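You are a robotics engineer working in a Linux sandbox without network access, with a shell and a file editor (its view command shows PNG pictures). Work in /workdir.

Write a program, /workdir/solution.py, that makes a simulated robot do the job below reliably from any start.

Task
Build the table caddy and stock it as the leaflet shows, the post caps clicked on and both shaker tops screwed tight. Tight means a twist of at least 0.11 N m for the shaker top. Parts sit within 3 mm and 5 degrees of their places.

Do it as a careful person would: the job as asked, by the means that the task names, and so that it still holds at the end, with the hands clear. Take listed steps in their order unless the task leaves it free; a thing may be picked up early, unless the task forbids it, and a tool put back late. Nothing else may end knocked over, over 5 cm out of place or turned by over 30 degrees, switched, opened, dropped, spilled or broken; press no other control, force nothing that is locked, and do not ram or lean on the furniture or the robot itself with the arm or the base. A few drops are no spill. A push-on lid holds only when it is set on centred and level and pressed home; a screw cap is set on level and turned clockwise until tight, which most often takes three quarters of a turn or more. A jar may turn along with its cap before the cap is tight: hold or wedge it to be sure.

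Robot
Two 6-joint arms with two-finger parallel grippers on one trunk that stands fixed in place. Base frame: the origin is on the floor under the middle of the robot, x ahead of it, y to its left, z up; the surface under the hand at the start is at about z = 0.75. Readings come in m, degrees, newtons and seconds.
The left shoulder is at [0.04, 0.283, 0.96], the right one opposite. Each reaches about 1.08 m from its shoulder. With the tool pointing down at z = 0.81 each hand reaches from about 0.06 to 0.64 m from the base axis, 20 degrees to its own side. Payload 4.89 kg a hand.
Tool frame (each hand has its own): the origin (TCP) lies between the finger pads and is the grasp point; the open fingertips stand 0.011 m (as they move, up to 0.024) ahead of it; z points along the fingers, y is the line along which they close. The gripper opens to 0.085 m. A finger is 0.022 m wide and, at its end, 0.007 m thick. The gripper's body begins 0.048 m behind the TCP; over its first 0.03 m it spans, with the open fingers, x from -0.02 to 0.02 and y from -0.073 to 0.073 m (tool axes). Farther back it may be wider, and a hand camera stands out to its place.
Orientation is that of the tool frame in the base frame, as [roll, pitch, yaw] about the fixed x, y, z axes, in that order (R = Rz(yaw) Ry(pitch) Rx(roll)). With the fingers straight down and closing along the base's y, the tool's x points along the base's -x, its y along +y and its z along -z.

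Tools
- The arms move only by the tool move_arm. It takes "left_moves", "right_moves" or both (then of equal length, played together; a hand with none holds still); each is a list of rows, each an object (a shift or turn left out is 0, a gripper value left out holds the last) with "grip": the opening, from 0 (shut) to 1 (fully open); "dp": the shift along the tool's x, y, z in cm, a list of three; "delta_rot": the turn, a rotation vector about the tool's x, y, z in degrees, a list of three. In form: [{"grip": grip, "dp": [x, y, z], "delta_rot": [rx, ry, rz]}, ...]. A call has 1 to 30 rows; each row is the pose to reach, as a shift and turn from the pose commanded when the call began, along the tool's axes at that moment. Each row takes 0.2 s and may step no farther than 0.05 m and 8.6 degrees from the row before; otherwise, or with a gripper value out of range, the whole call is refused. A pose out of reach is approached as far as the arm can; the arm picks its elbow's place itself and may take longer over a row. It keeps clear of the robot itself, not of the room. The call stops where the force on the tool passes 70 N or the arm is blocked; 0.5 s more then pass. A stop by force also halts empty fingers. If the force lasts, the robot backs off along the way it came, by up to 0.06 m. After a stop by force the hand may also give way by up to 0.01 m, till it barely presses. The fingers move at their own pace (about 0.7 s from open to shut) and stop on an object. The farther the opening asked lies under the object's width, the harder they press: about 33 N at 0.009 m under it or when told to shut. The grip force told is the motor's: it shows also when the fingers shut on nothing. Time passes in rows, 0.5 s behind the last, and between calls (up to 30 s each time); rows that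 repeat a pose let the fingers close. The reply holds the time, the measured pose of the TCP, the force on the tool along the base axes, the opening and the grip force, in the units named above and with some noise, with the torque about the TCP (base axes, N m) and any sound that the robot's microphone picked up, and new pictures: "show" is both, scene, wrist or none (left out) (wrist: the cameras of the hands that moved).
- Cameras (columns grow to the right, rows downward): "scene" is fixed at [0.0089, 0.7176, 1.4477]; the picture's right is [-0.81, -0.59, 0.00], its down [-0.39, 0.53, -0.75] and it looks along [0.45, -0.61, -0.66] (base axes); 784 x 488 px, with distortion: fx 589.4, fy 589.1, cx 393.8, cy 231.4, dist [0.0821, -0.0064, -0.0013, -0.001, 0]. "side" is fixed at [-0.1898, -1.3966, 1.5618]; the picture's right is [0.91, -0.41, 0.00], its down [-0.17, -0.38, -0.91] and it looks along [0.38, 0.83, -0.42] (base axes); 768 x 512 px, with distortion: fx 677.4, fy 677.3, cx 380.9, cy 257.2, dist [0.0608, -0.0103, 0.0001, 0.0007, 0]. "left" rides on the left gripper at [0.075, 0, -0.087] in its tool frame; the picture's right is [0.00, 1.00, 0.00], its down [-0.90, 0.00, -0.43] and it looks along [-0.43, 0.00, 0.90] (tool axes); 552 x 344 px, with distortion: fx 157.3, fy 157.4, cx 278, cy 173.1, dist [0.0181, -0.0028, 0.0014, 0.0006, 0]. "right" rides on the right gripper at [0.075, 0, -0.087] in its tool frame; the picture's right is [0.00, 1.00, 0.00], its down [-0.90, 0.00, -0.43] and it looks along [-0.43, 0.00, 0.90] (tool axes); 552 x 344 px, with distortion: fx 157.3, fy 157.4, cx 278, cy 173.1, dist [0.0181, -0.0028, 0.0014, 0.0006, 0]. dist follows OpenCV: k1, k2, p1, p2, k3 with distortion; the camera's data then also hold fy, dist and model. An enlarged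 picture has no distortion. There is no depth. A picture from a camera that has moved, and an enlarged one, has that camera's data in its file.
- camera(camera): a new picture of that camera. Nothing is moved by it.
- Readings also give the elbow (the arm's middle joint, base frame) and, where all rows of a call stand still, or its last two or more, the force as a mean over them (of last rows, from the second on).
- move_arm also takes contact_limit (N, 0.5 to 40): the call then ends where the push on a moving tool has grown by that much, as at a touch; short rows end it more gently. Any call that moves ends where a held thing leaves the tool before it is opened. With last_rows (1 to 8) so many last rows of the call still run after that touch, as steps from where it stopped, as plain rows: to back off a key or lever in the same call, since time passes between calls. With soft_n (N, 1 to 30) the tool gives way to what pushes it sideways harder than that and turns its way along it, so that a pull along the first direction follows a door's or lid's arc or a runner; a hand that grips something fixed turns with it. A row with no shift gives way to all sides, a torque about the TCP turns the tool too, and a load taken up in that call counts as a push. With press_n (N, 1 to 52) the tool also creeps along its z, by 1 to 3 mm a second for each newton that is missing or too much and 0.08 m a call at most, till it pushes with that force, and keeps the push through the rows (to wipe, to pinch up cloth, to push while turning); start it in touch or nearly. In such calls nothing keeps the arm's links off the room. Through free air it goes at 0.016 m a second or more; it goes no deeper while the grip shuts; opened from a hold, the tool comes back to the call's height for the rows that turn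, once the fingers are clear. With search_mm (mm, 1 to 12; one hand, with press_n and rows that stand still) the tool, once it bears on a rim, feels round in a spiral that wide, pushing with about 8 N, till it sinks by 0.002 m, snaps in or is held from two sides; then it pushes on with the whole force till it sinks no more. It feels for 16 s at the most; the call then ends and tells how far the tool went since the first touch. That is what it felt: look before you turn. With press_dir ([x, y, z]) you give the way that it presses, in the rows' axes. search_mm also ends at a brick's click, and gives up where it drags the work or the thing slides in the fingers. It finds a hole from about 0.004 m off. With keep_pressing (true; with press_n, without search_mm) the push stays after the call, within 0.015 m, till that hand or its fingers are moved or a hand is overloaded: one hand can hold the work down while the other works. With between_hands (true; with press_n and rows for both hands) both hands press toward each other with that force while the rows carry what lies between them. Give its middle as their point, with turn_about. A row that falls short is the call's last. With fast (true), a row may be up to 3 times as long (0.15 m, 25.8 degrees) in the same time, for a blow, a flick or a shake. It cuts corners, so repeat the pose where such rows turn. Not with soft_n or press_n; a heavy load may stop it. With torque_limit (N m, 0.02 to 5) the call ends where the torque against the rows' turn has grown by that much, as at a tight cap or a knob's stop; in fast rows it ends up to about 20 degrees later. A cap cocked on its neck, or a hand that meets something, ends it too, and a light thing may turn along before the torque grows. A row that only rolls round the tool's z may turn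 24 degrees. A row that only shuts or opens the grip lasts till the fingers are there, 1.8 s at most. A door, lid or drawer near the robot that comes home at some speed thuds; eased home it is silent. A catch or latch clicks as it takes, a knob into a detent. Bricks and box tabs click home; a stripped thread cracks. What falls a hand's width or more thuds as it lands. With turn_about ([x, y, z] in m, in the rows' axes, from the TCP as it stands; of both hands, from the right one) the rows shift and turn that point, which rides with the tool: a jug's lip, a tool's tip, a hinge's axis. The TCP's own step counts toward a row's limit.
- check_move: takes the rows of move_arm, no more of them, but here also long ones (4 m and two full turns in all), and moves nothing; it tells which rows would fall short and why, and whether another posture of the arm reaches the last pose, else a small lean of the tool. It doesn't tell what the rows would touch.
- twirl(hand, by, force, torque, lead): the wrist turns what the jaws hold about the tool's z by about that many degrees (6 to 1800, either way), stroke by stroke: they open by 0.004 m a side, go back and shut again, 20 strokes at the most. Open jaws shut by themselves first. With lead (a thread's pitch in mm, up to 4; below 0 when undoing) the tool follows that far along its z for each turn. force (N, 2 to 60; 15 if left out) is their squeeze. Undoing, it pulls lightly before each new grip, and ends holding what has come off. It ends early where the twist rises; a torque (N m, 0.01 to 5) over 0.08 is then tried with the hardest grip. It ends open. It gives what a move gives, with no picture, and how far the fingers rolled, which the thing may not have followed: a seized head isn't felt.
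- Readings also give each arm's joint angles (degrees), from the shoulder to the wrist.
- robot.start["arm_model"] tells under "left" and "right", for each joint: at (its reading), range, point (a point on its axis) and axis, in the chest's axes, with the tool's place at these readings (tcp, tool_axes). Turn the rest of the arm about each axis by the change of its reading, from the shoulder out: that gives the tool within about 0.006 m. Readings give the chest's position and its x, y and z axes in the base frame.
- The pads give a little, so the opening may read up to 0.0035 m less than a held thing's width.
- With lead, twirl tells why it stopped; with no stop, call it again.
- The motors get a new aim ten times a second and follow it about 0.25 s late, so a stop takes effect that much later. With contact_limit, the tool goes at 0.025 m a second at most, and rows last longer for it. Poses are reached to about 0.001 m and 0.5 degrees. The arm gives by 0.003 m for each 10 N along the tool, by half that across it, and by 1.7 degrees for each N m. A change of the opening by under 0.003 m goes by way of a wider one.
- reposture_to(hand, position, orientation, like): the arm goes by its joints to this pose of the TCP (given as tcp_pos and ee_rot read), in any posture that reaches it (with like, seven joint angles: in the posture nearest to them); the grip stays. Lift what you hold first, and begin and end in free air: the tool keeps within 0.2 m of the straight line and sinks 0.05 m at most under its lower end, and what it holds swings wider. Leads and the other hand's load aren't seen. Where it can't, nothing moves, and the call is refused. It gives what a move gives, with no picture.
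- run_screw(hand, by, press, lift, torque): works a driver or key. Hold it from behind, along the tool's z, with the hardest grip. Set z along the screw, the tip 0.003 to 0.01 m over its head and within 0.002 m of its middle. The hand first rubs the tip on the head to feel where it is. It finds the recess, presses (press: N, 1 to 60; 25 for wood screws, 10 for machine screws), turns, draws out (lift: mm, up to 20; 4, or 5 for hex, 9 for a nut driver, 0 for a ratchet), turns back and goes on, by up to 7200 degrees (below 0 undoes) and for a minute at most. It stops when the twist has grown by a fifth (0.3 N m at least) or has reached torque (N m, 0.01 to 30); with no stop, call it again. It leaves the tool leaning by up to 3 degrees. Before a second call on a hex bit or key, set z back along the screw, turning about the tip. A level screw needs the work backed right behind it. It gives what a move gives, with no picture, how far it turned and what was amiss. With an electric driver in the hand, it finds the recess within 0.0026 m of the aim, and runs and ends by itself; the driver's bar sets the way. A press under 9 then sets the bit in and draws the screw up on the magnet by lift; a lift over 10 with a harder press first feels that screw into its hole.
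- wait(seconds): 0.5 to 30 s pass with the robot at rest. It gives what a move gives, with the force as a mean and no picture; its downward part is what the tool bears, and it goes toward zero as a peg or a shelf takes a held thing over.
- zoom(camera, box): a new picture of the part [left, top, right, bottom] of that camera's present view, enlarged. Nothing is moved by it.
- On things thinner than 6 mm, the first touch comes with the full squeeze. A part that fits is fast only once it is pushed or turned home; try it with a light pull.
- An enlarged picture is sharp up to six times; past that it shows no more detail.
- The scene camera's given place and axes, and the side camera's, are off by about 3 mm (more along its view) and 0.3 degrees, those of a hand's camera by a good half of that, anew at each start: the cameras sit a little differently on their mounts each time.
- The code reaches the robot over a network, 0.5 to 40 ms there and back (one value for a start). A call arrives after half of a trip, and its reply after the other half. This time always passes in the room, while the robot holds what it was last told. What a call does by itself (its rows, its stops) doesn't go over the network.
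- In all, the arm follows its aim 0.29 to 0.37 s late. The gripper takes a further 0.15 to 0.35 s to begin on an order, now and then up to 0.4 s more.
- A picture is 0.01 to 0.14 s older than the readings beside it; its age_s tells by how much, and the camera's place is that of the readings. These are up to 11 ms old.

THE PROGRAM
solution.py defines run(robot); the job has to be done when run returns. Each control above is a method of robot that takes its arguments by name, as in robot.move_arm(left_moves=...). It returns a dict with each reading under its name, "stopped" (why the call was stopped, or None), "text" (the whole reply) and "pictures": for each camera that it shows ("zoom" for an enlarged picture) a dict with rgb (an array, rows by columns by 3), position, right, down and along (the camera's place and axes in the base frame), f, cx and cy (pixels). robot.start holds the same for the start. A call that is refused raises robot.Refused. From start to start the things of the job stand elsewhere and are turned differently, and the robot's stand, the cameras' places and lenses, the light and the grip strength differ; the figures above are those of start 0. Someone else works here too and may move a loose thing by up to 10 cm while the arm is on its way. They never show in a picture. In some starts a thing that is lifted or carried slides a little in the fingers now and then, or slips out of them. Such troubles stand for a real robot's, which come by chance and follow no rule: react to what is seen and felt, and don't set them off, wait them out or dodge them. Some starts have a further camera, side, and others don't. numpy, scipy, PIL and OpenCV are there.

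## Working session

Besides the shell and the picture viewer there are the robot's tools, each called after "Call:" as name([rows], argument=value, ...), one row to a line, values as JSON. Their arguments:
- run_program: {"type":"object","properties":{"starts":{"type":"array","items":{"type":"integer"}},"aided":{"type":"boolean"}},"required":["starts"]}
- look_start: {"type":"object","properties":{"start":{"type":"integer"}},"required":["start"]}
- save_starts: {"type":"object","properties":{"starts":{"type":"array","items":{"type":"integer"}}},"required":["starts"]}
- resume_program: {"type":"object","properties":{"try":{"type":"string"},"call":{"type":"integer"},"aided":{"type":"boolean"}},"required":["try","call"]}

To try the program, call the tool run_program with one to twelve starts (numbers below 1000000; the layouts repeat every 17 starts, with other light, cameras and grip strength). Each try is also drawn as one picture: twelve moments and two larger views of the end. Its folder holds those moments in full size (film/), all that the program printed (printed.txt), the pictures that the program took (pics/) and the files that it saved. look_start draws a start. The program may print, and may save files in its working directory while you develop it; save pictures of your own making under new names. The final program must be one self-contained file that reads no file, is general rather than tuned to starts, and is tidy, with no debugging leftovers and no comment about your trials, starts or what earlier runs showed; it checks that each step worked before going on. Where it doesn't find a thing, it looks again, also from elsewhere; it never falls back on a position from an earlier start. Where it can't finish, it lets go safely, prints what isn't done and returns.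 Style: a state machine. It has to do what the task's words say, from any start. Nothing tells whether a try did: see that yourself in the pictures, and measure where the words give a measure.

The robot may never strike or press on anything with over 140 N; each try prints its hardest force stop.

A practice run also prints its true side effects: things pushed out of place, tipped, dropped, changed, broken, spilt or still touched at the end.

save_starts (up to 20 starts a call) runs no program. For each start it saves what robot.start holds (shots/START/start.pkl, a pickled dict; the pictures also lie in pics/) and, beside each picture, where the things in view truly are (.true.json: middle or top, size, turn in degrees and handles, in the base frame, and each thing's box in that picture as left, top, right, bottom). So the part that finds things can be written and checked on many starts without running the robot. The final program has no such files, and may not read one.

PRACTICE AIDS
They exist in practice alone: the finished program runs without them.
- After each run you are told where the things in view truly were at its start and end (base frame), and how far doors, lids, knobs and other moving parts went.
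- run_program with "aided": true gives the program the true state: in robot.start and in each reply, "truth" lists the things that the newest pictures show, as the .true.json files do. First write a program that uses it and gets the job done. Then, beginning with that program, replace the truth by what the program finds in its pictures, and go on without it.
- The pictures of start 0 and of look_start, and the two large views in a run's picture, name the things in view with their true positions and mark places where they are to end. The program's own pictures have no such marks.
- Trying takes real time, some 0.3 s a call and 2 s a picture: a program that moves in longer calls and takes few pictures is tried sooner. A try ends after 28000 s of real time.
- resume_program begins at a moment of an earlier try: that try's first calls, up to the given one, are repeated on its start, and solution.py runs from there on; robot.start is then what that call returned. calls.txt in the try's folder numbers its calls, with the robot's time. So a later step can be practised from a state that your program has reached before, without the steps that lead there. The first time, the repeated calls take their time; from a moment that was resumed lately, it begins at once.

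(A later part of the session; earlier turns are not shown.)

View /workdir/tmp/m2.png

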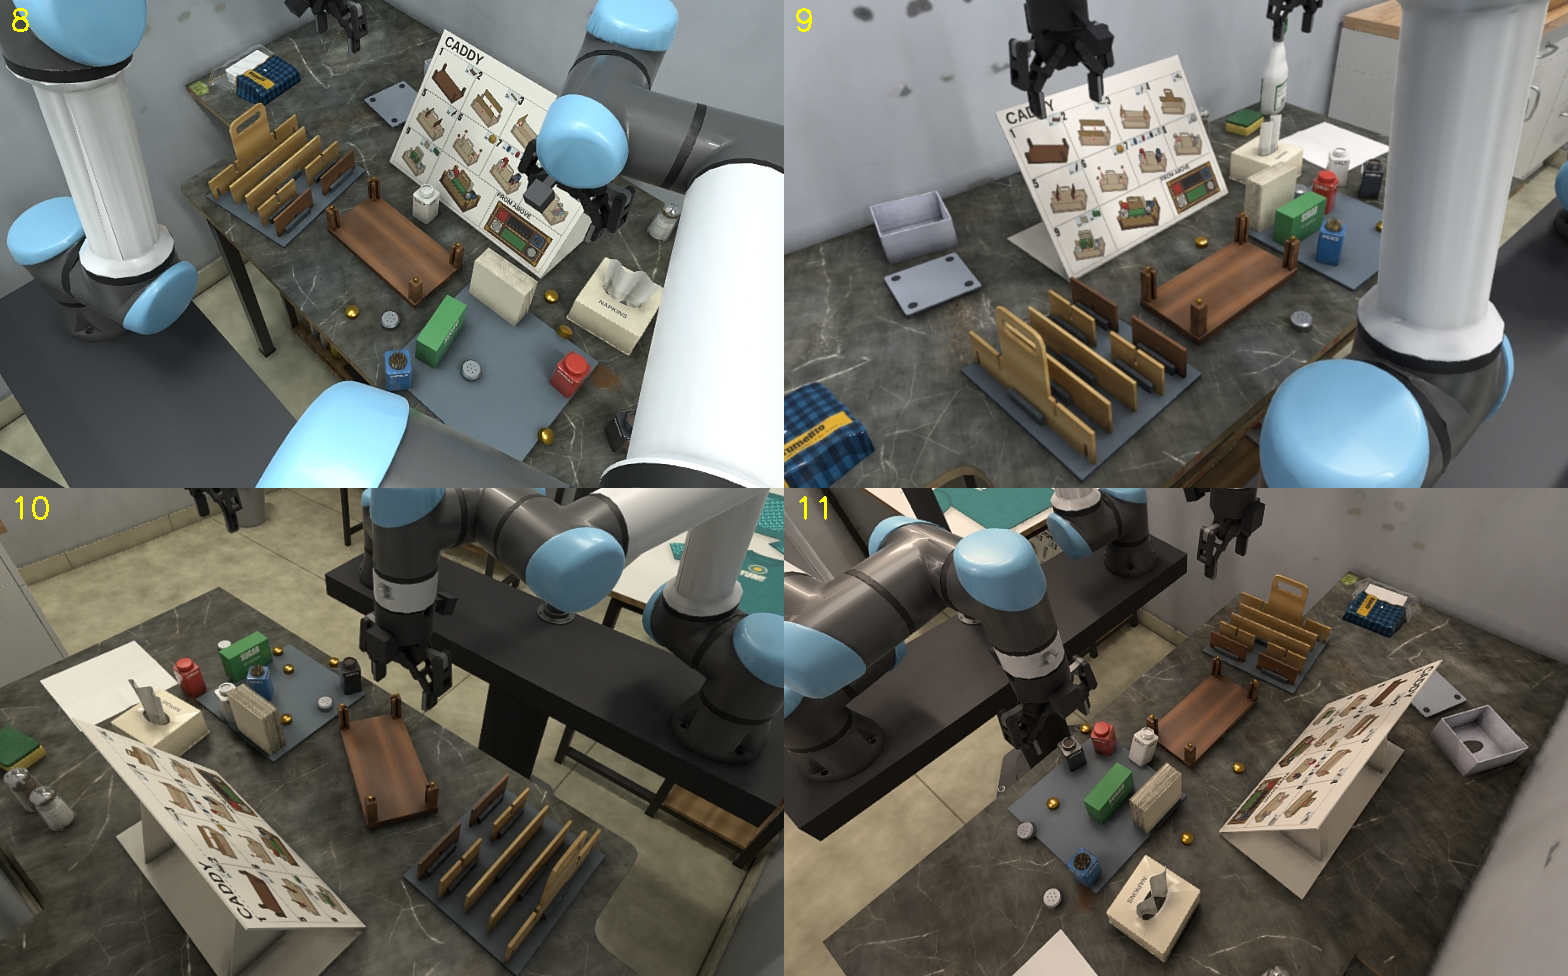

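View /workdir/tmp/m3.png

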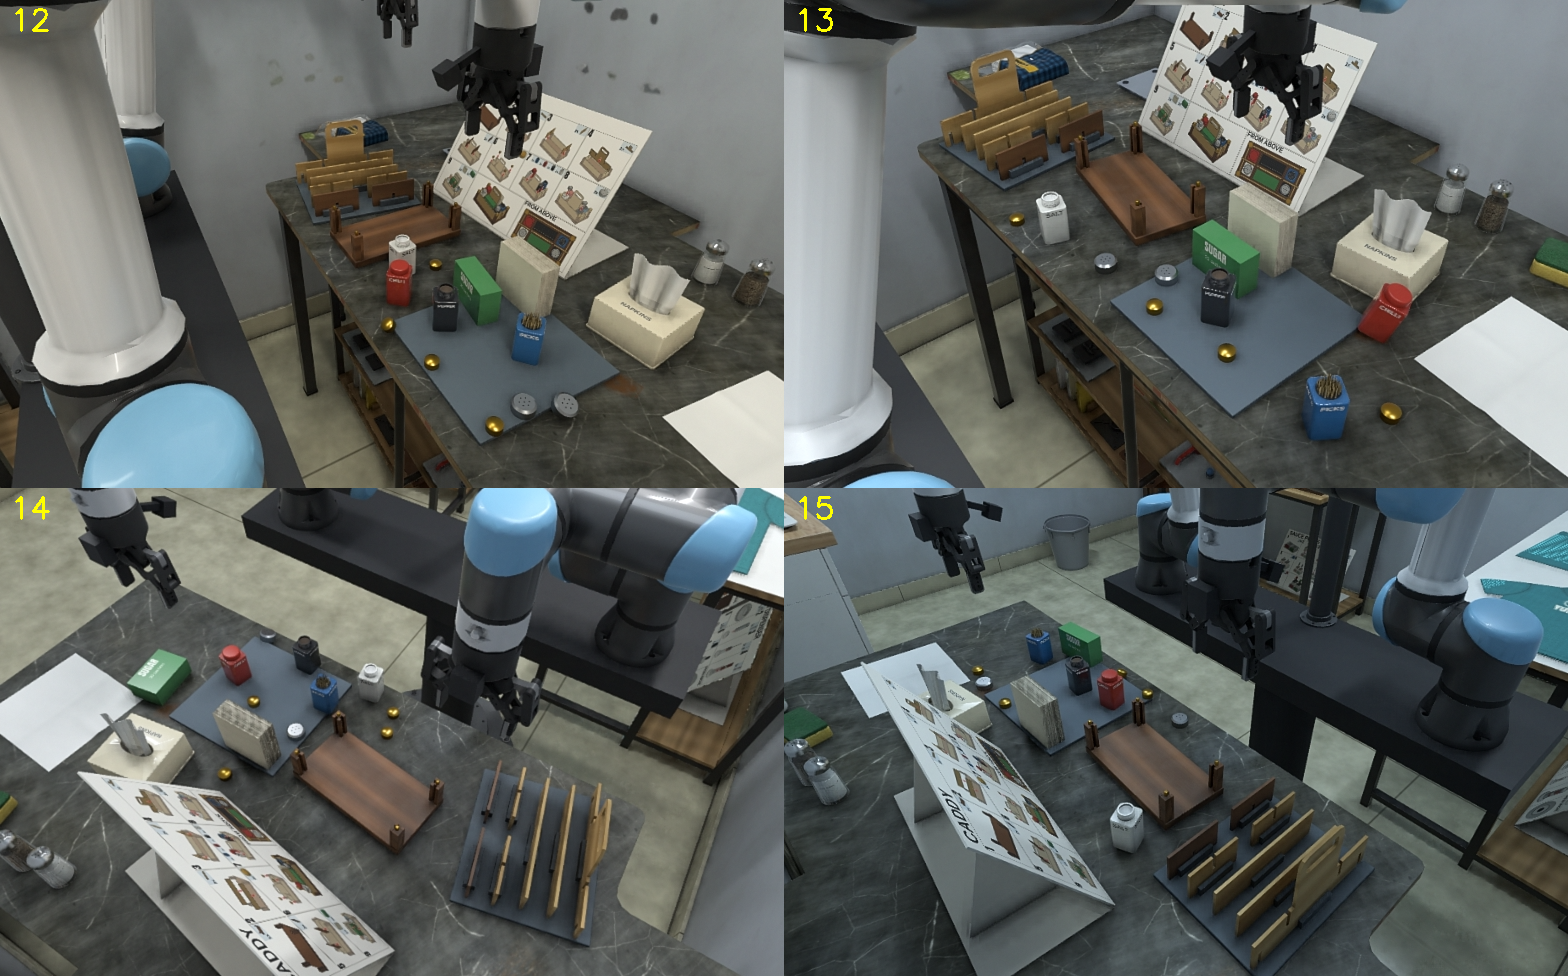

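```bash
cd /workdir; cat > solution.py <<'EOF'
import numpy as np, pickle, time, os, sys
from PIL import Image
def run(robot):
    print(os.getcwd(), [a for a in dir(robot) if not a.startswith('_')])
    for i,box in enumerate([[150,10,410,270],[160,60,290,170],[230,30,380,170],[200,150,330,260],[300,100,410,200],[290,160,460,310],[160,250,420,488]]):
        r=robot.zoom(camera='scene',box=box)
        p=r['pictures']['zoom']
        print({k:(v.shape if k=='rgb' else v) for k,v in p.items()})
    print(r['text'])
    r=robot.reposture_to(hand='right',position=[0.4,-0.4,1.05],orientation=[180,0,180])
    print(r['text'])
    r=robot.reposture_to(hand='left',position=[0.52,0.1,1.0],orientation=[180,0,180])
    print(r['text'])
    r=robot.camera(camera='left')
    r=robot.zoom(camera='left',box=[100,100,450,300])
    p=r['pictures']['zoom']
    print({k:(v.shape if k=='rgb' else v) for k,v in p.items()})
    r=robot.zoom(camera='left',box=[240,100,330,160])
    p=r['pictures']['zoom']
    print({k:(v.shape if k=='rgb' else v) for k,v in p.items()})
    print(r['text'])
EOF
```

```text
(no output)
```

Call:
run_program(starts=[0], aided=true)

```text
start 0: the program ran to its end; ended at 4 s after 12 calls; force stops 0; side effects: none; picture: runs/002_start0/film.png
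truly, at the start (base frame, m): caddy base middle [0.48, 0.125, 0.791], turned -90.0 degrees; handle board middle [0.438, 0.48, 0.833], turned -5.0 degrees; long board middle [0.435, 0.44, 0.785], turned -5.0 degrees; end board middle [0.36, 0.359, 0.785], turned -5.0 degrees; cross divider middle [0.357, 0.316, 0.785], turned -5.0 degrees; long board middle [0.431, 0.397, 0.785], turned -5.0 degrees; end board middle [0.496, 0.349, 0.785], turned -5.0 degrees; cross divider middle [0.492, 0.306, 0.785], turned -5.0 degrees; salt pot middle [0.353, 0.069, 0.789], turned 111.0 degrees; pepper pot middle [0.343, 0.198, 0.789], turned 100.0 degrees; chilli pot middle [0.312, -0.217, 0.797], turned -173.0 degrees; toothpick pot middle [0.319, -0.377, 0.79], turned 61.0 degrees; sugar sachet carton middle [0.428, -0.081, 0.792], turned -16.0 degrees; cream napkin wad middle [0.525, -0.095, 0.81], turned -90.0 degrees; post cap middle [0.582, -0.079, 0.757], turned 101.0 degrees; post cap middle [0.427, -0.363, 0.757], turned -73.0 degrees
truly, at the end (base frame, m): caddy base middle [0.48, 0.125, 0.791], turned -90.0 degrees; handle board middle [0.438, 0.48, 0.833], turned -5.0 degrees; long board middle [0.435, 0.44, 0.785], turned -5.0 degrees; end board middle [0.36, 0.359, 0.785], turned -5.0 degrees; cross divider middle [0.357, 0.316, 0.785], turned -5.0 degrees; long board middle [0.431, 0.397, 0.785], turned -5.0 degrees; end board middle [0.496, 0.349, 0.785], turned -5.0 degrees; cross divider middle [0.492, 0.306, 0.785], turned -5.0 degrees; salt pot middle [0.353, 0.069, 0.789], turned 111.0 degrees; pepper pot middle [0.343, 0.198, 0.789], turned 100.0 degrees; chilli pot middle [0.312, -0.217, 0.797], turned -173.0 degrees; toothpick pot middle [0.319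, -0.377, 0.79], turned 61.0 degrees; sugar sachet carton middle [0.428, -0.081, 0.792], turned -16.0 degrees; cream napkin wad middle [0.525, -0.095, 0.81], turned -90.0 degrees; post cap middle [0.582, -0.079, 0.757], turned 101.0 degrees; post cap middle [0.427, -0.363, 0.757], turned -73.0 degrees
 1.4477]), 'right': array([-0.8055, -0.5925,  0.    ]), 'down': array([-0.3896,  0.5297, -0.7534]), 'along': array([ 0.4464, -0.6069, -0.6576]), 'f': 1920.9, 'cx': 452.7, 'cy': 232.4, 'age_s': 0.142, 'rgb': (488, 784, 3)}
{'position': array([0.0089, 0.7176, 1.4477]), 'right': array([-0.8055, -0.5925,  0.    ]), 'down': array([-0.3896,  0.5297, -0.7534]), 'along': array([ 0.4464, -0.6069, -0.6576]), 'f': 1225.8, 'cx': 604.5, 'cy': -38.6, 'age_s': 0.129, 'rgb': (488, 784, 3)}
2.08 times; it has an f, cx and cy of its own
clock: 1.7
left_tcp_pos: [0.5165, 0.2171, 1.0324]
left_ee_rot: [180.0, 0.0, 179.9]
left_contact_force: [-0.5, -0.7, 0.5]
left_moment: [0.0, 0.0, 0.0]
left_gripper_width: 0.0852
left_grasp_force: 0.1
left_joint angles: [8.4, 0.7, 0.0, 105.7, 106.4, 90.0, 8.3]
left_elbow: [0.0677, 0.4129, 1.3841]
right_tcp_pos: [0.3998, -0.3999, 1.0501]
right_ee_rot: [179.9, 0.2, 179.9]
right_contact_force: [-0.1, -0.8, -0.8]
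right_moment: [0.01, 0.01, -0.03]
right_gripper_width: 0.0854
right_grasp_force: 0.1
right_joint angles: [-19.9, -24.5, 0.0, 122.5, 98.2, 89.8, -19.9]
right_elbow: [-0.1022, -0.3538, 1.346]
chest position: [-0.0002, -0.0, 0.96]
chest axes: [[1.0, -0.0002, 0.0], [0.0002, 1.0, 0.0], [0.0, 0.0, 1.0]]
clock: 3.8
left_tcp_pos: [0.5199, 0.1013, 0.9996]
left_ee_rot: [180.0, 0.0, 180.0]
left_contact_force: [-0.2, 0.4, -0.4]
left_moment: [-0.03, 0.01, 0.01]
left_gripper_width: 0.0852
left_grasp_force: 0.0
left_joint angles: [20.9, 10.3, 0.0, 100.1, 110.4, 90.0, 20.8]
left_elbow: [0.1282, 0.3865, 1.3746]
right_tcp_pos: [0.3999, -0.4, 1.0501]
right_ee_rot: [180.0, 0.0, -180.0]
right_contact_force: [0.3, -0.8, 0.2]
right_moment: [0.01, -0.02, 0.01]
right_gripper_width: 0.0854
right_grasp_force: 0.1
right_joint angles: [-19.8, -24.3, 0.0, 122.4, 98.1, 90.0, -19.8]
right_elbow: [-0.1014, -0.3543, 1.3456]
chest position: [-0.0001, -0.0, 0.96]
chest axes: [[1.0, 0.0, 0.0], [0.0, 1.0, 0.0], [0.0, 0.0, 1.0]]
{'position': array([0.4444, 0.1008, 1.0867]), 'right': array([-9.0e-04,  1.0e+00, -1.9e-03]), 'down': array([0.9024, 0.0016, 0.4308]), 'along': array([ 0.4308, -0.0014, -0.9024]), 'f': 252.6, 'cx': 281.0, 'cy': 131.3, 'age_s': 0.138, 'rgb': (347, 552, 3)}
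{'position': array([0.4444, 0.1008, 1.0867]), 'right': array([-9.0e-04,  1.0e+00, -1.9e-03]), 'down': array([0.9024, 0.0016, 0.4308]), 'along': array([ 0.4308, -0.0014, -0.9024]), 'f': 911.2, 'cx': 235.5, 'cy': 422.1, 'age_s': 0.115, 'rgb': (347, 552, 3)}
5.79 times; it has an f, cx and cy of its own
```

```bash
cd /workdir; ls -R runs/002_start0 | head -60; head -c 700 runs/002_start0/printed.txt; cat runs/002_start0/calls.txt
```

```text
runs/002_start0:
calls.txt
film
film.png
pics
printed.txt
solution.py

runs/002_start0/film:
00_0s.png
01_0s.png
02_0s.png
03_0s.png
04_0s.png
05_0s.png
06_4s.png
07_4s.png
08_4s.png
09_4s.png
10_4s.png
11_4s.png

runs/002_start0/pics:
000_left.json
000_left.png
000_right.json
000_right.png
000_scene.json
000_scene.png
000_side.json
000_side.png
001_zoom.json
001_zoom.png
002_zoom.json
002_zoom.png
003_zoom.json
003_zoom.png
004_zoom.json
004_zoom.png
005_zoom.json
005_zoom.png
006_zoom.json
006_zoom.png
007_zoom.json
007_zoom.png
010_left.json
010_left.png
011_zoom.json
011_zoom.png
012_zoom.json
012_zoom.png
/workdir/runs/002_start0 ['Refused', 'start']
{'position': array([0.0089, 0.7176, 1.4477]), 'right': array([-0.8055, -0.5925,  0.    ]), 'down': array([-0.3896,  0.5297, -0.7534]), 'along': array([ 0.4464, -0.6069, -0.6576]), 'f': 1118.6, 'cx': 604.4, 'cy': 415.0, 'age_s': 0.118, 'rgb': (488, 784, 3)}
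{'position': array([0.0089, 0.7176, 1.4477]), 'right': array([-0.8055, -0.5925,  0.    ]), 'down': array([-0.3896,  0.5297, -0.7534]), 'along': array([ 0.4464, -0.6069, -0.6576]), 'f': 2636.8, 'cx': 1136.9, 'cy': 758.7, 'age_s': 0.138, 'rgb': (488, 784, 3)}
{'position': array([0.0089, 0.7176, 1.4477]), 'right': array([-0.8055, -0.5925,  0.    ]), 'down': array([-0.3896,  0.5297, -0.7534]), 'alo1 0.0 s zoom
2 0.1 s zoom
3 0.1 s zoom
4 0.1 s zoom
5 0.1 s zoom
6 0.1 s zoom
7 0.1 s zoom
8 1.7 s reposture_to
9 3.8 s reposture_to
10 3.8 s camera
11 3.8 s zoom
12 3.8 s zoom
```

View /workdir/runs/002_start0/pics/001_zoom.png

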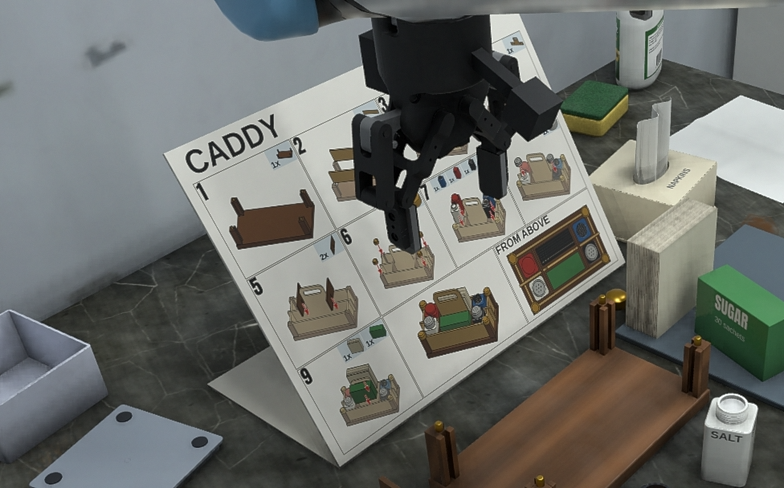

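View /workdir/runs/002_start0/pics/006_zoom.png

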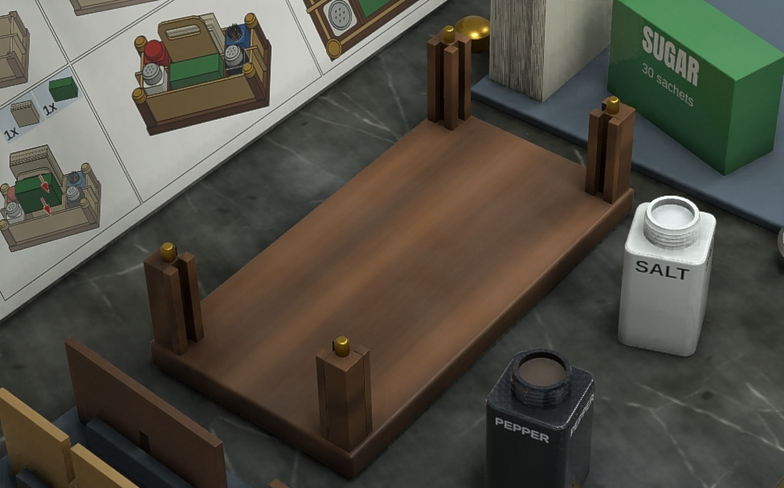

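View /workdir/runs/002_start0/pics/007_zoom.png

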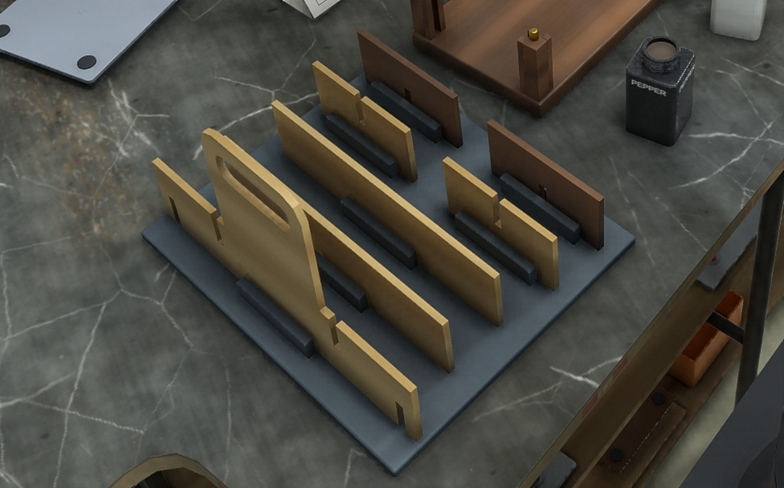

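View /workdir/runs/002_start0/pics/012_zoom.png

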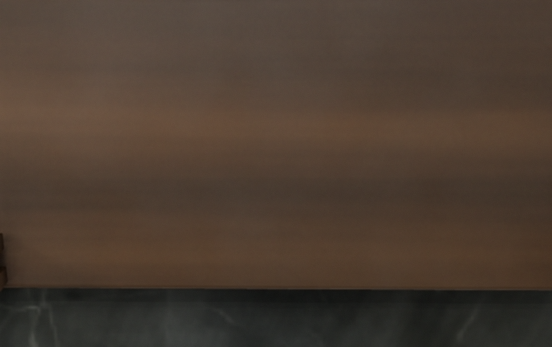

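View /workdir/runs/002_start0/film.png

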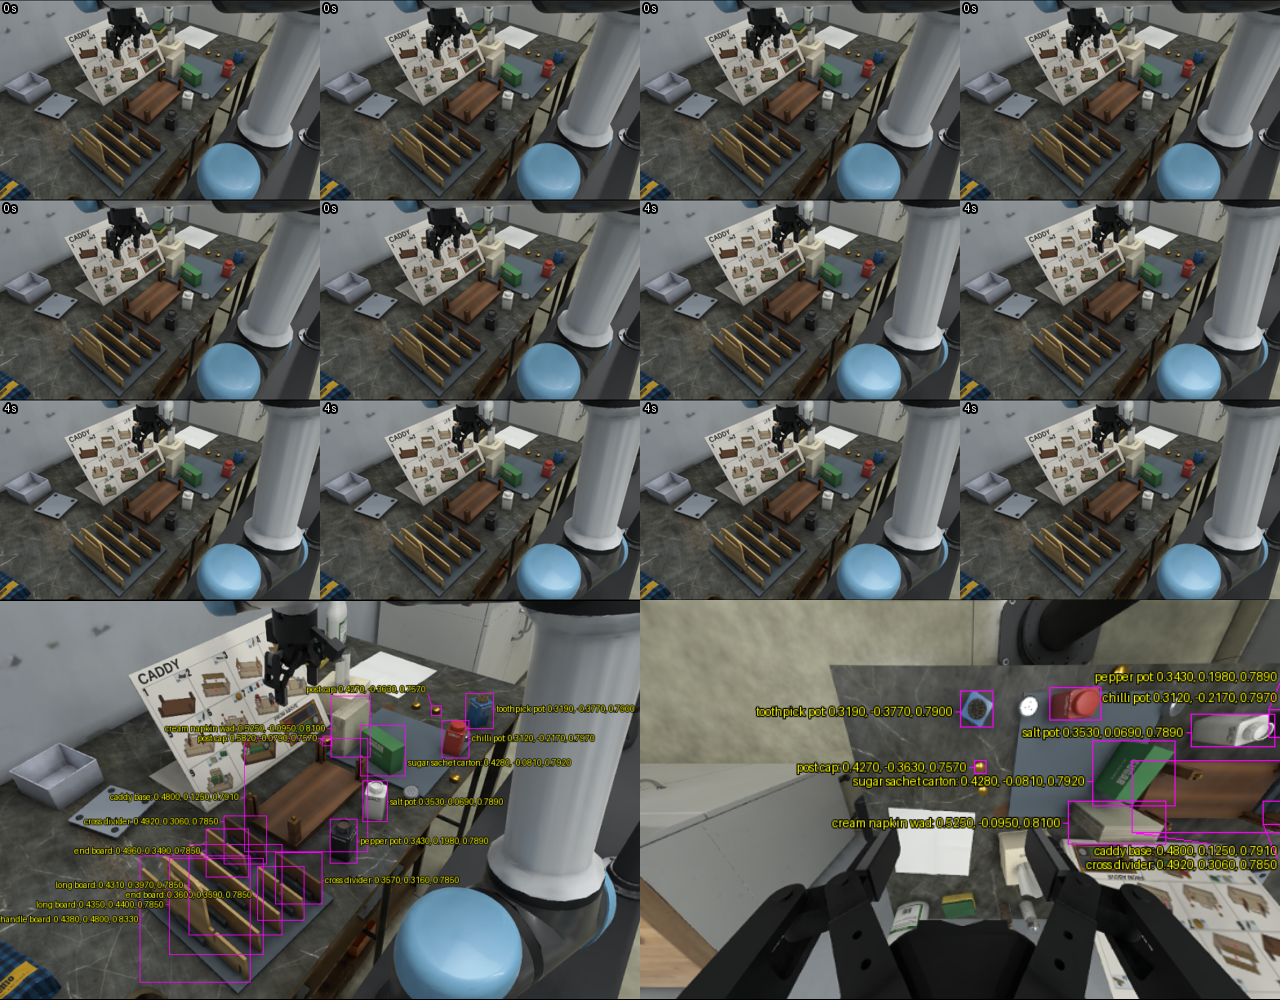

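```bash
cd /workdir; cat > solution.py <<'EOF'
import numpy as np, pickle, time, os, sys
from PIL import Image
def run(robot):
    r=robot.reposture_to(hand='right',position=[0.4,-0.4,1.05],orientation=[180,0,180])
    r=robot.reposture_to(hand='left',position=[0.56,0.15,1.08],orientation=[180,45,180])
    print(r['text'])
    r=robot.camera(camera='left')
    r=robot.zoom(camera='left',box=[160,20,400,190])
    for y in (30,70,110,150):
        for x in (170,240,310):
            r=robot.zoom(camera='left',box=[x,y,x+88,y+55])
EOF
```

```text
(no output)
```

Call:
run_program(starts=[0], aided=true)

```text
start 0: the program ran to its end; ended at 4 s after 16 calls; force stops 0; side effects: none; picture: runs/003_start0/film.png
truly, at the start (base frame, m): caddy base middle [0.48, 0.125, 0.791], turned -90.0 degrees; handle board middle [0.438, 0.48, 0.833], turned -5.0 degrees; long board middle [0.435, 0.44, 0.785], turned -5.0 degrees; end board middle [0.36, 0.359, 0.785], turned -5.0 degrees; cross divider middle [0.357, 0.316, 0.785], turned -5.0 degrees; long board middle [0.431, 0.397, 0.785], turned -5.0 degrees; end board middle [0.496, 0.349, 0.785], turned -5.0 degrees; cross divider middle [0.492, 0.306, 0.785], turned -5.0 degrees; salt pot middle [0.353, 0.069, 0.789], turned 111.0 degrees; pepper pot middle [0.343, 0.198, 0.789], turned 100.0 degrees; chilli pot middle [0.312, -0.217, 0.797], turned -173.0 degrees; toothpick pot middle [0.319, -0.377, 0.79], turned 61.0 degrees; sugar sachet carton middle [0.428, -0.081, 0.792], turned -16.0 degrees; cream napkin wad middle [0.525, -0.095, 0.81], turned -90.0 degrees; post cap middle [0.582, -0.079, 0.757], turned 101.0 degrees; post cap middle [0.427, -0.363, 0.757], turned -73.0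 degrees
truly, at the end (base frame, m): caddy base middle [0.48, 0.125, 0.791], turned -90.0 degrees; handle board middle [0.438, 0.48, 0.833], turned -5.0 degrees; long board middle [0.435, 0.44, 0.785], turned -5.0 degrees; end board middle [0.36, 0.359, 0.785], turned -5.0 degrees; cross divider middle [0.357, 0.316, 0.785], turned -5.0 degrees; long board middle [0.431, 0.397, 0.785], turned -5.0 degrees; end board middle [0.496, 0.349, 0.785], turned -5.0 degrees; cross divider middle [0.492, 0.306, 0.785], turned -5.0 degrees; salt pot middle [0.353, 0.069, 0.789], turned 111.0 degrees; pepper pot middle [0.343, 0.198, 0.789], turned 100.0 degrees; chilli pot middle [0.312, -0.217, 0.797], turned -173.0 degrees; toothpick pot middle [0.319, -0.377, 0.79], turned 61.0 degrees; sugar sachet carton middle [0.428, -0.081, 0.792], turned -16.0 degrees; cream napkin wad middle [0.525, -0.095, 0.81], turned -90.0 degrees; post cap middle [0.582, -0.079, 0.757], turned 101.0 degrees; post cap middle [0.427, -0.363, 0.757], turned -73.0 degrees
clock: 3.6
left_tcp_pos: [0.5598, 0.1508, 1.0801]
left_ee_rot: [-179.8, 45.0, -179.9]
left_contact_force: [-0.6, 0.2, 0.3]
left_moment: [-0.01, 0.0, 0.01]
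left_gripper_width: 0.0852
left_grasp_force: 0.2
left_joint angles: [20.9, -0.8, 0.0, 121.8, 164.1, 104.5, 15.1]
left_elbow: [0.0551, 0.4132, 1.3885]
right_tcp_pos: [0.3998, -0.3999, 1.0502]
right_ee_rot: [180.0, 0.0, -180.0]
right_contact_force: [0.2, -0.7, 0.3]
right_moment: [-0.01, 0.01, 0.0]
right_gripper_width: 0.0854
right_grasp_force: 0.1
right_joint angles: [-19.8, -24.3, 0.0, 122.4, 98.0, 90.0, -19.8]
right_elbow: [-0.1021, -0.3556, 1.3485]
chest position: [-0.0001, -0.0001, 0.96]
chest axes: [[1.0, 0.0, 0.0], [0.0, 1.0, 0.0001], [0.0, -0.0001, 1.0]]
```

```bash
cd /workdir; ls runs/003_start0/pics | tr '\n' ' '; python3 -c "
from PIL import Image
import numpy as np
a=Image.open('runs/003_start0/pics/003_left.png').rotate(180);b=Image.open('runs/003_start0/pics/004_zoom.png').rotate(180)
o=Image.new('RGB',(1104,347));o.paste(a,(0,0));o.paste(b,(552,0));o.save('tmp/a.png')"
```

```text
000_left.json 000_left.png 000_right.json 000_right.png 000_scene.json 000_scene.png 000_side.json 000_side.png 003_left.json 003_left.png 004_zoom.json 004_zoom.png 005_zoom.json 005_zoom.png 006_zoom.json 006_zoom.png 007_zoom.json 007_zoom.png 008_zoom.json 008_zoom.png 009_zoom.json 009_zoom.png 010_zoom.json 010_zoom.png 011_zoom.json 011_zoom.png 012_zoom.json 012_zoom.png 013_zoom.json 013_zoom.png 014_zoom.json 014_zoom.png 015_zoom.json 015_zoom.png 016_zoom.json 016_zoom.png 
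```

View /workdir/tmp/a.png

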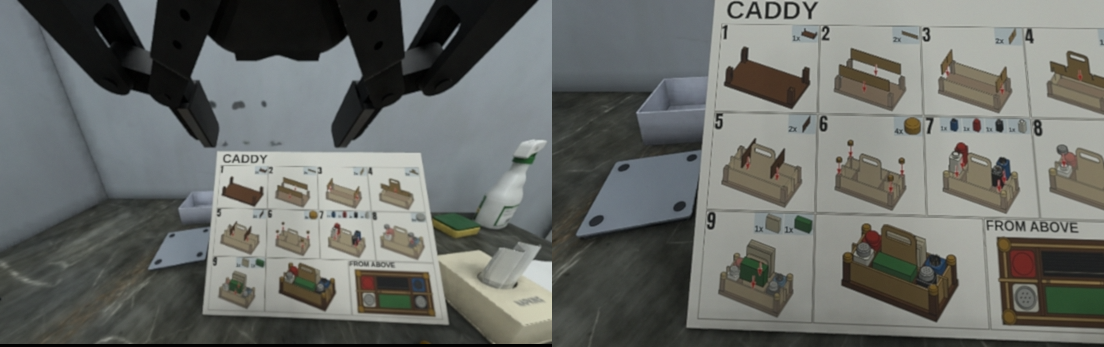

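```bash
cd /workdir; cat > solution.py <<'EOF'
import numpy as np, pickle, time, os, sys
from PIL import Image
def run(robot):
    r=robot.reposture_to(hand='right',position=[0.4,-0.4,1.05],orientation=[180,0,180])
    r=robot.reposture_to(hand='left',position=[0.56,0.15,1.08],orientation=[180,45,180])
    ims=[]
    for (y0,y1,xs) in ((163,212,(243,293,343,395)),(208,260,(240,293,346,400)),(256,318,(236,308,392))):
        row=[]
        for x in xs:
            u=552-x; v=344-(y0+y1)/2
            h=(y1-y0)/2+2
            r=robot.zoom(camera='left',box=[u-h*1.59,v-h,u+h*1.59,v+h])
            im=r['pictures']['zoom']['rgb'][::-1,::-1]
            row.append(im)
        ims+=row
    ims.append(ims[-1])
    Image.fromarray(np.vstack([np.hstack(ims[i:i+3]) for i in range(0,12,3)])).save('leaf.png')
EOF
```

```text
(no output)
```

Call:
run_program(starts=[0], aided=true)

```text
start 0: the program ran to its end; ended at 4 s after 13 calls; force stops 0; side effects: none; picture: runs/004_start0/film.png
truly, at the start (base frame, m): caddy base middle [0.48, 0.125, 0.791], turned -90.0 degrees; handle board middle [0.438, 0.48, 0.833], turned -5.0 degrees; long board middle [0.435, 0.44, 0.785], turned -5.0 degrees; end board middle [0.36, 0.359, 0.785], turned -5.0 degrees; cross divider middle [0.357, 0.316, 0.785], turned -5.0 degrees; long board middle [0.431, 0.397, 0.785], turned -5.0 degrees; end board middle [0.496, 0.349, 0.785], turned -5.0 degrees; cross divider middle [0.492, 0.306, 0.785], turned -5.0 degrees; salt pot middle [0.353, 0.069, 0.789], turned 111.0 degrees; pepper pot middle [0.343, 0.198, 0.789], turned 100.0 degrees; chilli pot middle [0.312, -0.217, 0.797], turned -173.0 degrees; toothpick pot middle [0.319, -0.377, 0.79], turned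 61.0 degrees; sugar sachet carton middle [0.428, -0.081, 0.792], turned -16.0 degrees; cream napkin wad middle [0.525, -0.095, 0.81], turned -90.0 degrees; post cap middle [0.582, -0.079, 0.757], turned 101.0 degrees; post cap middle [0.427, -0.363, 0.757], turned -73.0 degrees
truly, at the end (base frame, m): caddy base middle [0.48, 0.125, 0.791], turned -90.0 degrees; handle board middle [0.438, 0.48, 0.833], turned -5.0 degrees; long board middle [0.435, 0.44, 0.785], turned -5.0 degrees; end board middle [0.36, 0.359, 0.785], turned -5.0 degrees; cross divider middle [0.357, 0.316, 0.785], turned -5.0 degrees; long board middle [0.431, 0.397, 0.785], turned -5.0 degrees; end board middle [0.496, 0.349, 0.785], turned -5.0 degrees; cross divider middle [0.492, 0.306, 0.785], turned -5.0 degrees; salt pot middle [0.353, 0.069, 0.789], turned 111.0 degrees; pepper pot middle [0.343, 0.198, 0.789], turned 100.0 degrees; chilli pot middle [0.312, -0.217, 0.797], turned -173.0 degrees; toothpick pot middle [0.319, -0.377, 0.79], turned 61.0 degrees; sugar sachet carton middle [0.428, -0.081, 0.792], turned -16.0 degrees; cream napkin wad middle [0.525, -0.095, 0.81], turned -90.0 degrees; post cap middle [0.582, -0.079, 0.757], turned 101.0 degrees; post cap middle [0.427, -0.363, 0.757], turned -73.0 degrees
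```

View /workdir/runs/004_start0/leaf.png

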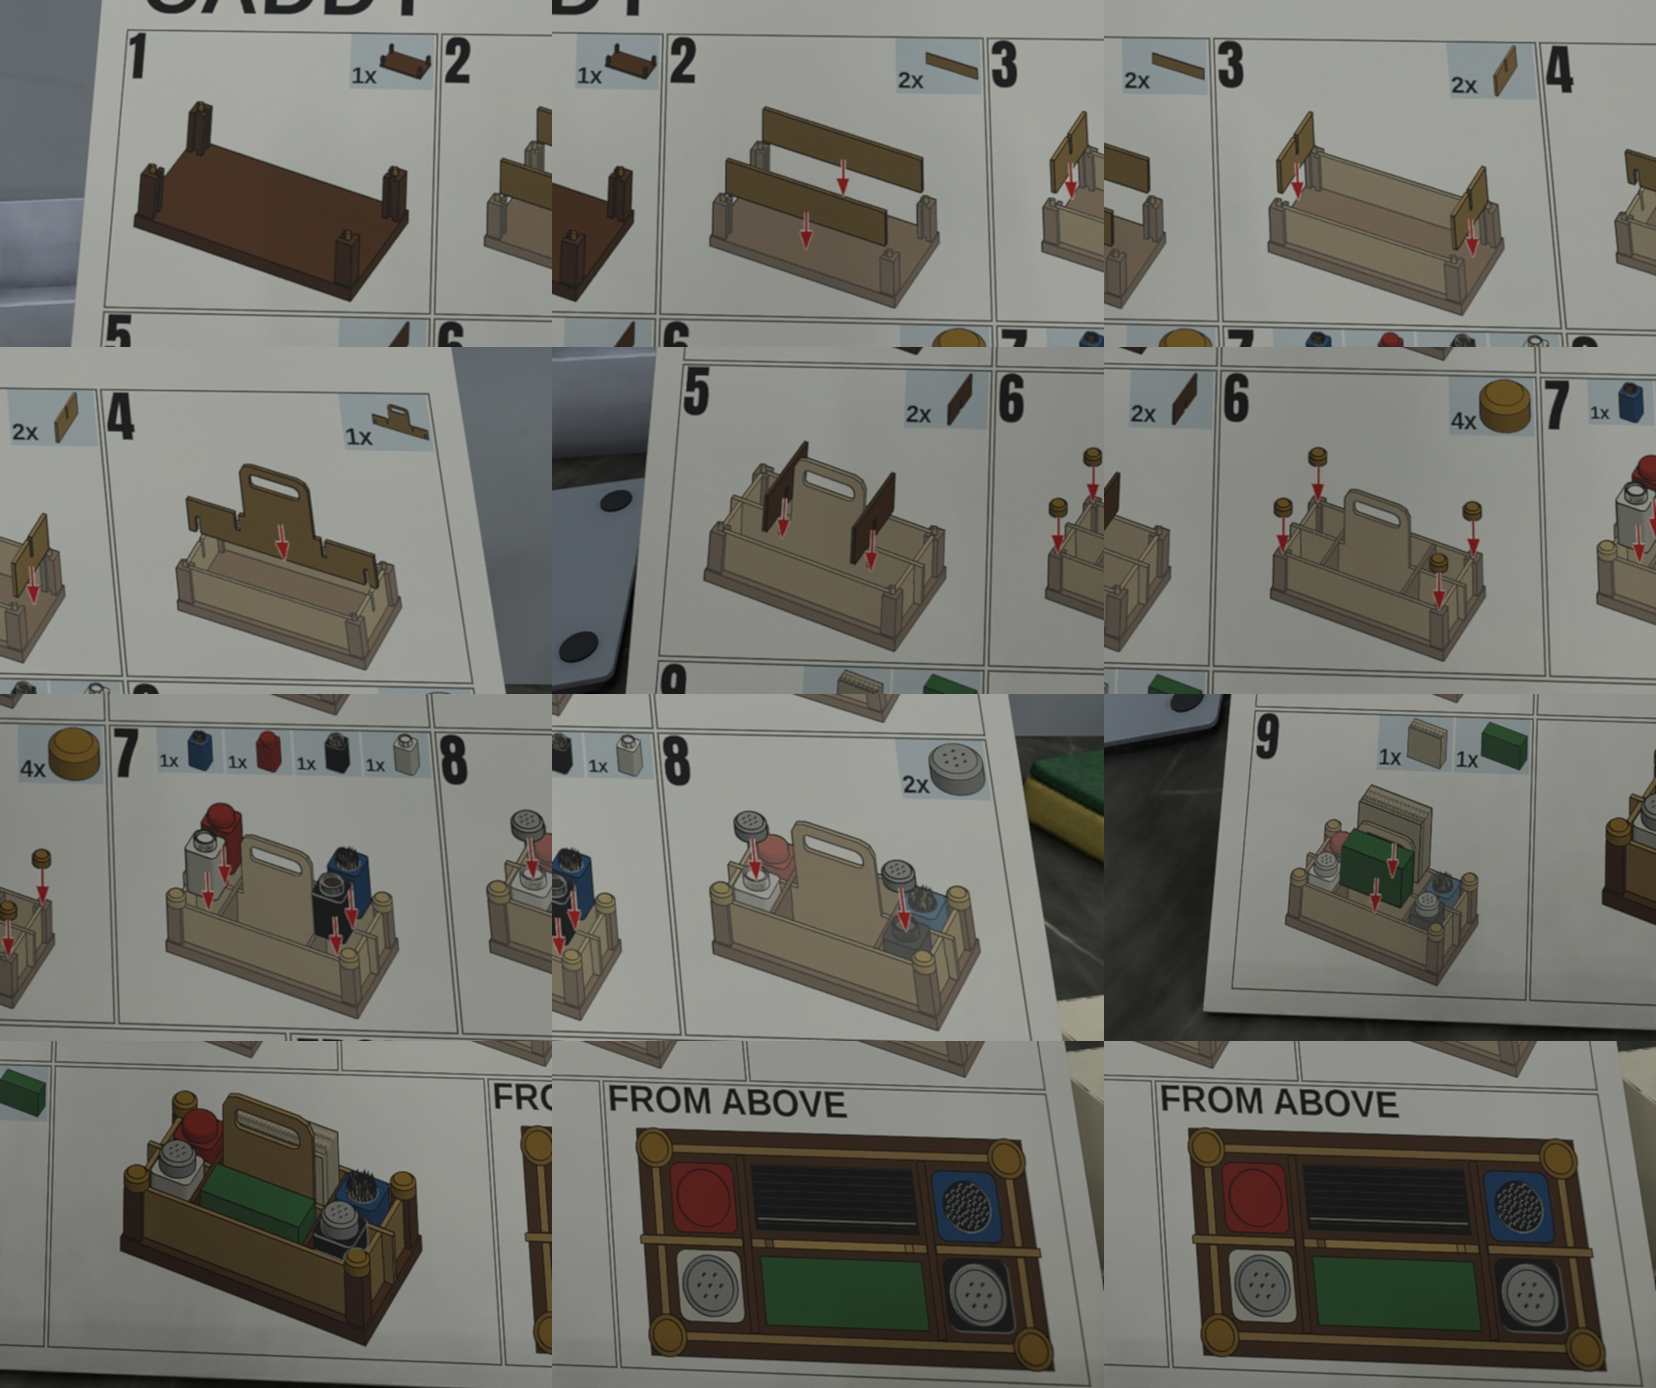

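```bash
cd /workdir; mkdir -p dev; cat > dev/lib0.py <<'EOF'
import numpy as np, pickle, time, math
from scipy.spatial.transform import Rotation as Rot
def rz(a): return Rot.from_euler('z',a,degrees=True).as_matrix()
def ry(a): return Rot.from_euler('y',a,degrees=True).as_matrix()
def rx(a): return Rot.from_euler('x',a,degrees=True).as_matrix()
DOWN=np.diag([-1.,1,-1])
class B:
    def __init__(s,robot):
        s.r=robot; s.last=robot.start; s.shots=[]
    def call(s,name,**k):
        t=time.time(); r=getattr(s.r,name)(**k); s.last=r; s.dt=time.time()-t; return r
    def pose(s,h):
        return np.array(s.last[h+'_tcp_pos']),Rot.from_euler('xyz',s.last[h+'_ee_rot'],degrees=True).as_matrix()
    def go(s,h,p,R=None,grip=None,step=0.04,hold=0,**k):
        p=np.array(p,float)
        while True:
            p0,R0=s.pose(h)
            if R is None: R=R0
            d=R0.T@(p-p0)*100; w=np.degrees(Rot.from_matrix(R0.T@R).as_rotvec())
            n=max(1,math.ceil(np.linalg.norm(d)/100/step),math.ceil(np.linalg.norm(w)/8))
            rows=[dict(dp=list(d*i/n),delta_rot=list(w*i/n)) for i in range(1,n+1)]
            rows+=[dict(rows[-1]) for _ in range(hold)]
            if grip is not None: rows[0]['grip']=grip
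            r=s.call('move_arm',**{h+'_moves':rows[:30]},**k)
            if n<=30 or r['stopped']: return r
    def fine(s,h,p,R,n=2):
        s.go(h,p,R,hold=2)
        for i in range(n-1): s.go(h,p,R,hold=1)
    def grip(s,h,w):
        return s.call('move_arm',**{h+'_moves':[dict(grip=min(1,w/0.085))]})
    def show(s,h,tag=''):
        l=s.last; print(tag,l['clock'],l[h+'_tcp_pos'],l[h+'_ee_rot'],'F',l[h+'_contact_force'],'M',l[h+'_moment'],'w',l[h+'_gripper_width'],l[h+'_grasp_force'],l['stopped'],'dt %.1f'%s.dt)
    def campose(s,h):
        p,R=s.pose(h)
        return p+R@[0.075,0,-0.087], R@np.array([[0,1,0],[-0.9026,0,-0.4305],[-0.4305,0,0.9026]]).T
    def zoom(s,h,P,k,tag=''):
        c,R=s.campose(h); q=R.T@(np.array(P)-c); x=q[:2]/q[2]; x=x*(1+0.018*(x@x))
        u,v=157.3*x+[278,173]
        w,hh=276/k,172/k
        u=np.clip(u,w,552-w); v=np.clip(v,hh,344-hh)
        r=s.call('zoom',camera=h,box=[u-w,v-hh,u+w,v+hh])
        p=dict(r['pictures']['zoom']); p['tag']=tag; p['hand']=h; p['tcp']=s.pose(h); s.shots.append(p); return p
    def look_from(s,h,P,dist,yaw,pitch,off=18):
        """camera sees P at `dist`, `off` degrees above the optical axis"""
        R=rz(yaw)@ry(-pitch)@DOWN
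        a=np.radians(25.5-off); ray=R@np.array([-np.sin(a),0,np.cos(a)])
        c=np.array(P)-dist*ray
        return c-R@[0.075,0,-0.087],R
    def save(s,name='shots.pkl'): pickle.dump(s.shots,open(name,'wb'))
EOF
cat > solution.py <<'EOF'
import sys; sys.path.insert(0,'/workdir/dev')
from lib0 import *
def run(robot):
    b=B(robot)
    print([k for k in robot.start])
    b.go('right',[0.45,-0.45,1.05],DOWN); b.show('right')
    b.call('wait',seconds=0.5); b.show('right')
    b.call('wait',seconds=1); b.show('right')
    C=np.array([0.48,0.125,0.79])
    for yaw,pitch in ((0,0),(90,0),(-90,0),(0,30),(45,25),(-50,25)):
        p,R=b.look_from('left',C,0.27,yaw,pitch)
        b.go('left',p,R,hold=2); print(p); b.show('left'); print(b.last['left_joint angles'])
        b.zoom('left',C,2.3,'base'); print('zoom dt',b.dt)
        for sx in (-1,1):
            for sy in (-1,1):
                b.zoom('left',C+[sx*0.054,sy*0.113,0.02],6,'post')
    b.save()
EOF
```

```text
(no output)
```

Call:
run_program(starts=[0], aided=true)

```text
start 0: the program crashed; ended at 7 s after 5 calls; force stops 0; side effects: none; picture: runs/005_start0/film.png
truly, at the start (base frame, m): caddy base middle [0.48, 0.125, 0.791], turned -90.0 degrees; handle board middle [0.438, 0.48, 0.833], turned -5.0 degrees; long board middle [0.435, 0.44, 0.785], turned -5.0 degrees; end board middle [0.36, 0.359, 0.785], turned -5.0 degrees; cross divider middle [0.357, 0.316, 0.785], turned -5.0 degrees; long board middle [0.431, 0.397, 0.785], turned -5.0 degrees; end board middle [0.496, 0.349, 0.785], turned -5.0 degrees; cross divider middle [0.492, 0.306, 0.785], turned -5.0 degrees; salt pot middle [0.353, 0.069, 0.789], turned 111.0 degrees; pepper pot middle [0.343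, 0.198, 0.789], turned 100.0 degrees; chilli pot middle [0.312, -0.217, 0.797], turned -173.0 degrees; toothpick pot middle [0.319, -0.377, 0.79], turned 61.0 degrees; sugar sachet carton middle [0.428, -0.081, 0.792], turned -16.0 degrees; cream napkin wad middle [0.525, -0.095, 0.81], turned -90.0 degrees; post cap middle [0.582, -0.079, 0.757], turned 101.0 degrees; post cap middle [0.427, -0.363, 0.757], turned -73.0 degrees
truly, at the end (base frame, m): caddy base middle [0.48, 0.125, 0.791], turned -90.0 degrees; handle board middle [0.438, 0.48, 0.833], turned -5.0 degrees; long board middle [0.435, 0.44, 0.785], turned -5.0 degrees; end board middle [0.36, 0.359, 0.785], turned -5.0 degrees; cross divider middle [0.357, 0.316, 0.785], turned -5.0 degrees; long board middle [0.431, 0.397, 0.785], turned -5.0 degrees; end board middle [0.496, 0.349, 0.785], turned -5.0 degrees; cross divider middle [0.492, 0.306, 0.785], turned -5.0 degrees; salt pot middle [0.353, 0.069, 0.789], turned 111.0 degrees; pepper pot middle [0.343, 0.198, 0.789], turned 100.0 degrees; chilli pot middle [0.312, -0.217, 0.797], turned -173.0 degrees; toothpick pot middle [0.319, -0.377, 0.79], turned 61.0 degrees; sugar sachet carton middle [0.428, -0.081, 0.792], turned -16.0 degrees; cream napkin wad middle [0.525, -0.095, 0.81], turned -90.0 degrees; post cap middle [0.582, -0.079, 0.757], turned 101.0 degrees; post cap middle [0.427, -0.363, 0.757], turned -73.0 degrees
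['stopped', 'text', 'clock', 'left_tcp_pos', 'left_ee_rot', 'left_contact_force', 'left_moment', 'left_gripper_width', 'left_grasp_force', 'left_joint angles', 'left_elbow', 'right_tcp_pos', 'right_ee_rot', 'right_contact_force', 'right_moment', 'right_gripper_width', 'right_grasp_force', 'right_joint angles', 'right_elbow', 'chest position', 'chest axes', 'truth', 'pictures', 'arm_model']
 2.3 [0.4517, -0.4503, 1.0496] [179.8, 0.1, -180.0] F [-0.1, -0.9, -0.8] M [0.02, 0.0, -0.03] w 0.0854 0.1 None dt 1.3
 3.3 [0.4519, -0.4501, 1.0497] [180.0, 0.0, 180.0] F [1.0, -0.9, 1.2] M [0.01, -0.02, 0.01] w 0.0854 0.1 None dt 0.6
 4.8 [0.4519, -0.4501, 1.0497] [180.0, 0.0, 180.0] F [0.0, 0.6, -0.1] M [0.0, 0.0, 0.02] w 0.0854 0.0 None dt 0.8
[0.51975793 0.125      0.97069011]
 6.5 [0.5199, 0.1261, 0.9694] [180.0, 0.0, 180.0] F [0.5, 0.2, -0.5] M [-0.04, 0.02, 0.02] w 0.0852 0.0 None dt 1.0
[18.4, 10.1, 0.0, 105.1, 115.2, 90.0, 18.3]
Traceback (most recent call last):
  File "solution.py", line 13, in run
    b.zoom('left',C,2.3,'base'); print('zoom dt',b.dt)
    ~~~~~~^^^^^^^^^^^^^^^^^^^^^
  File "/workdir/dev/lib0.py", line 42, in zoom
    p=dict(r['pictures']['zoom']); p['tag']=tag; p['hand']=h; p['tcp']=s.pose(h); s.shots.append(p); return p
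                                                                       ~~~~~~^^^
  File "/workdir/dev/lib0.py", line 13, in pose
    return np.array(s.last[h+'_tcp_pos']),Rot.from_euler('xyz',s.last[h+'_ee_rot'],degrees=True).as_matrix()
                    ~~~~~~^^^^^^^^^^^^^^
KeyError: 'left_tcp_pos'
```

```bash
cd /workdir; sed -i "s/r=getattr(s.r,name)(\*\*k); s.last=r;/r=getattr(s.r,name)(**k); s.last={**s.last,**r};/" dev/lib0.py
```

```text
(no output)
```

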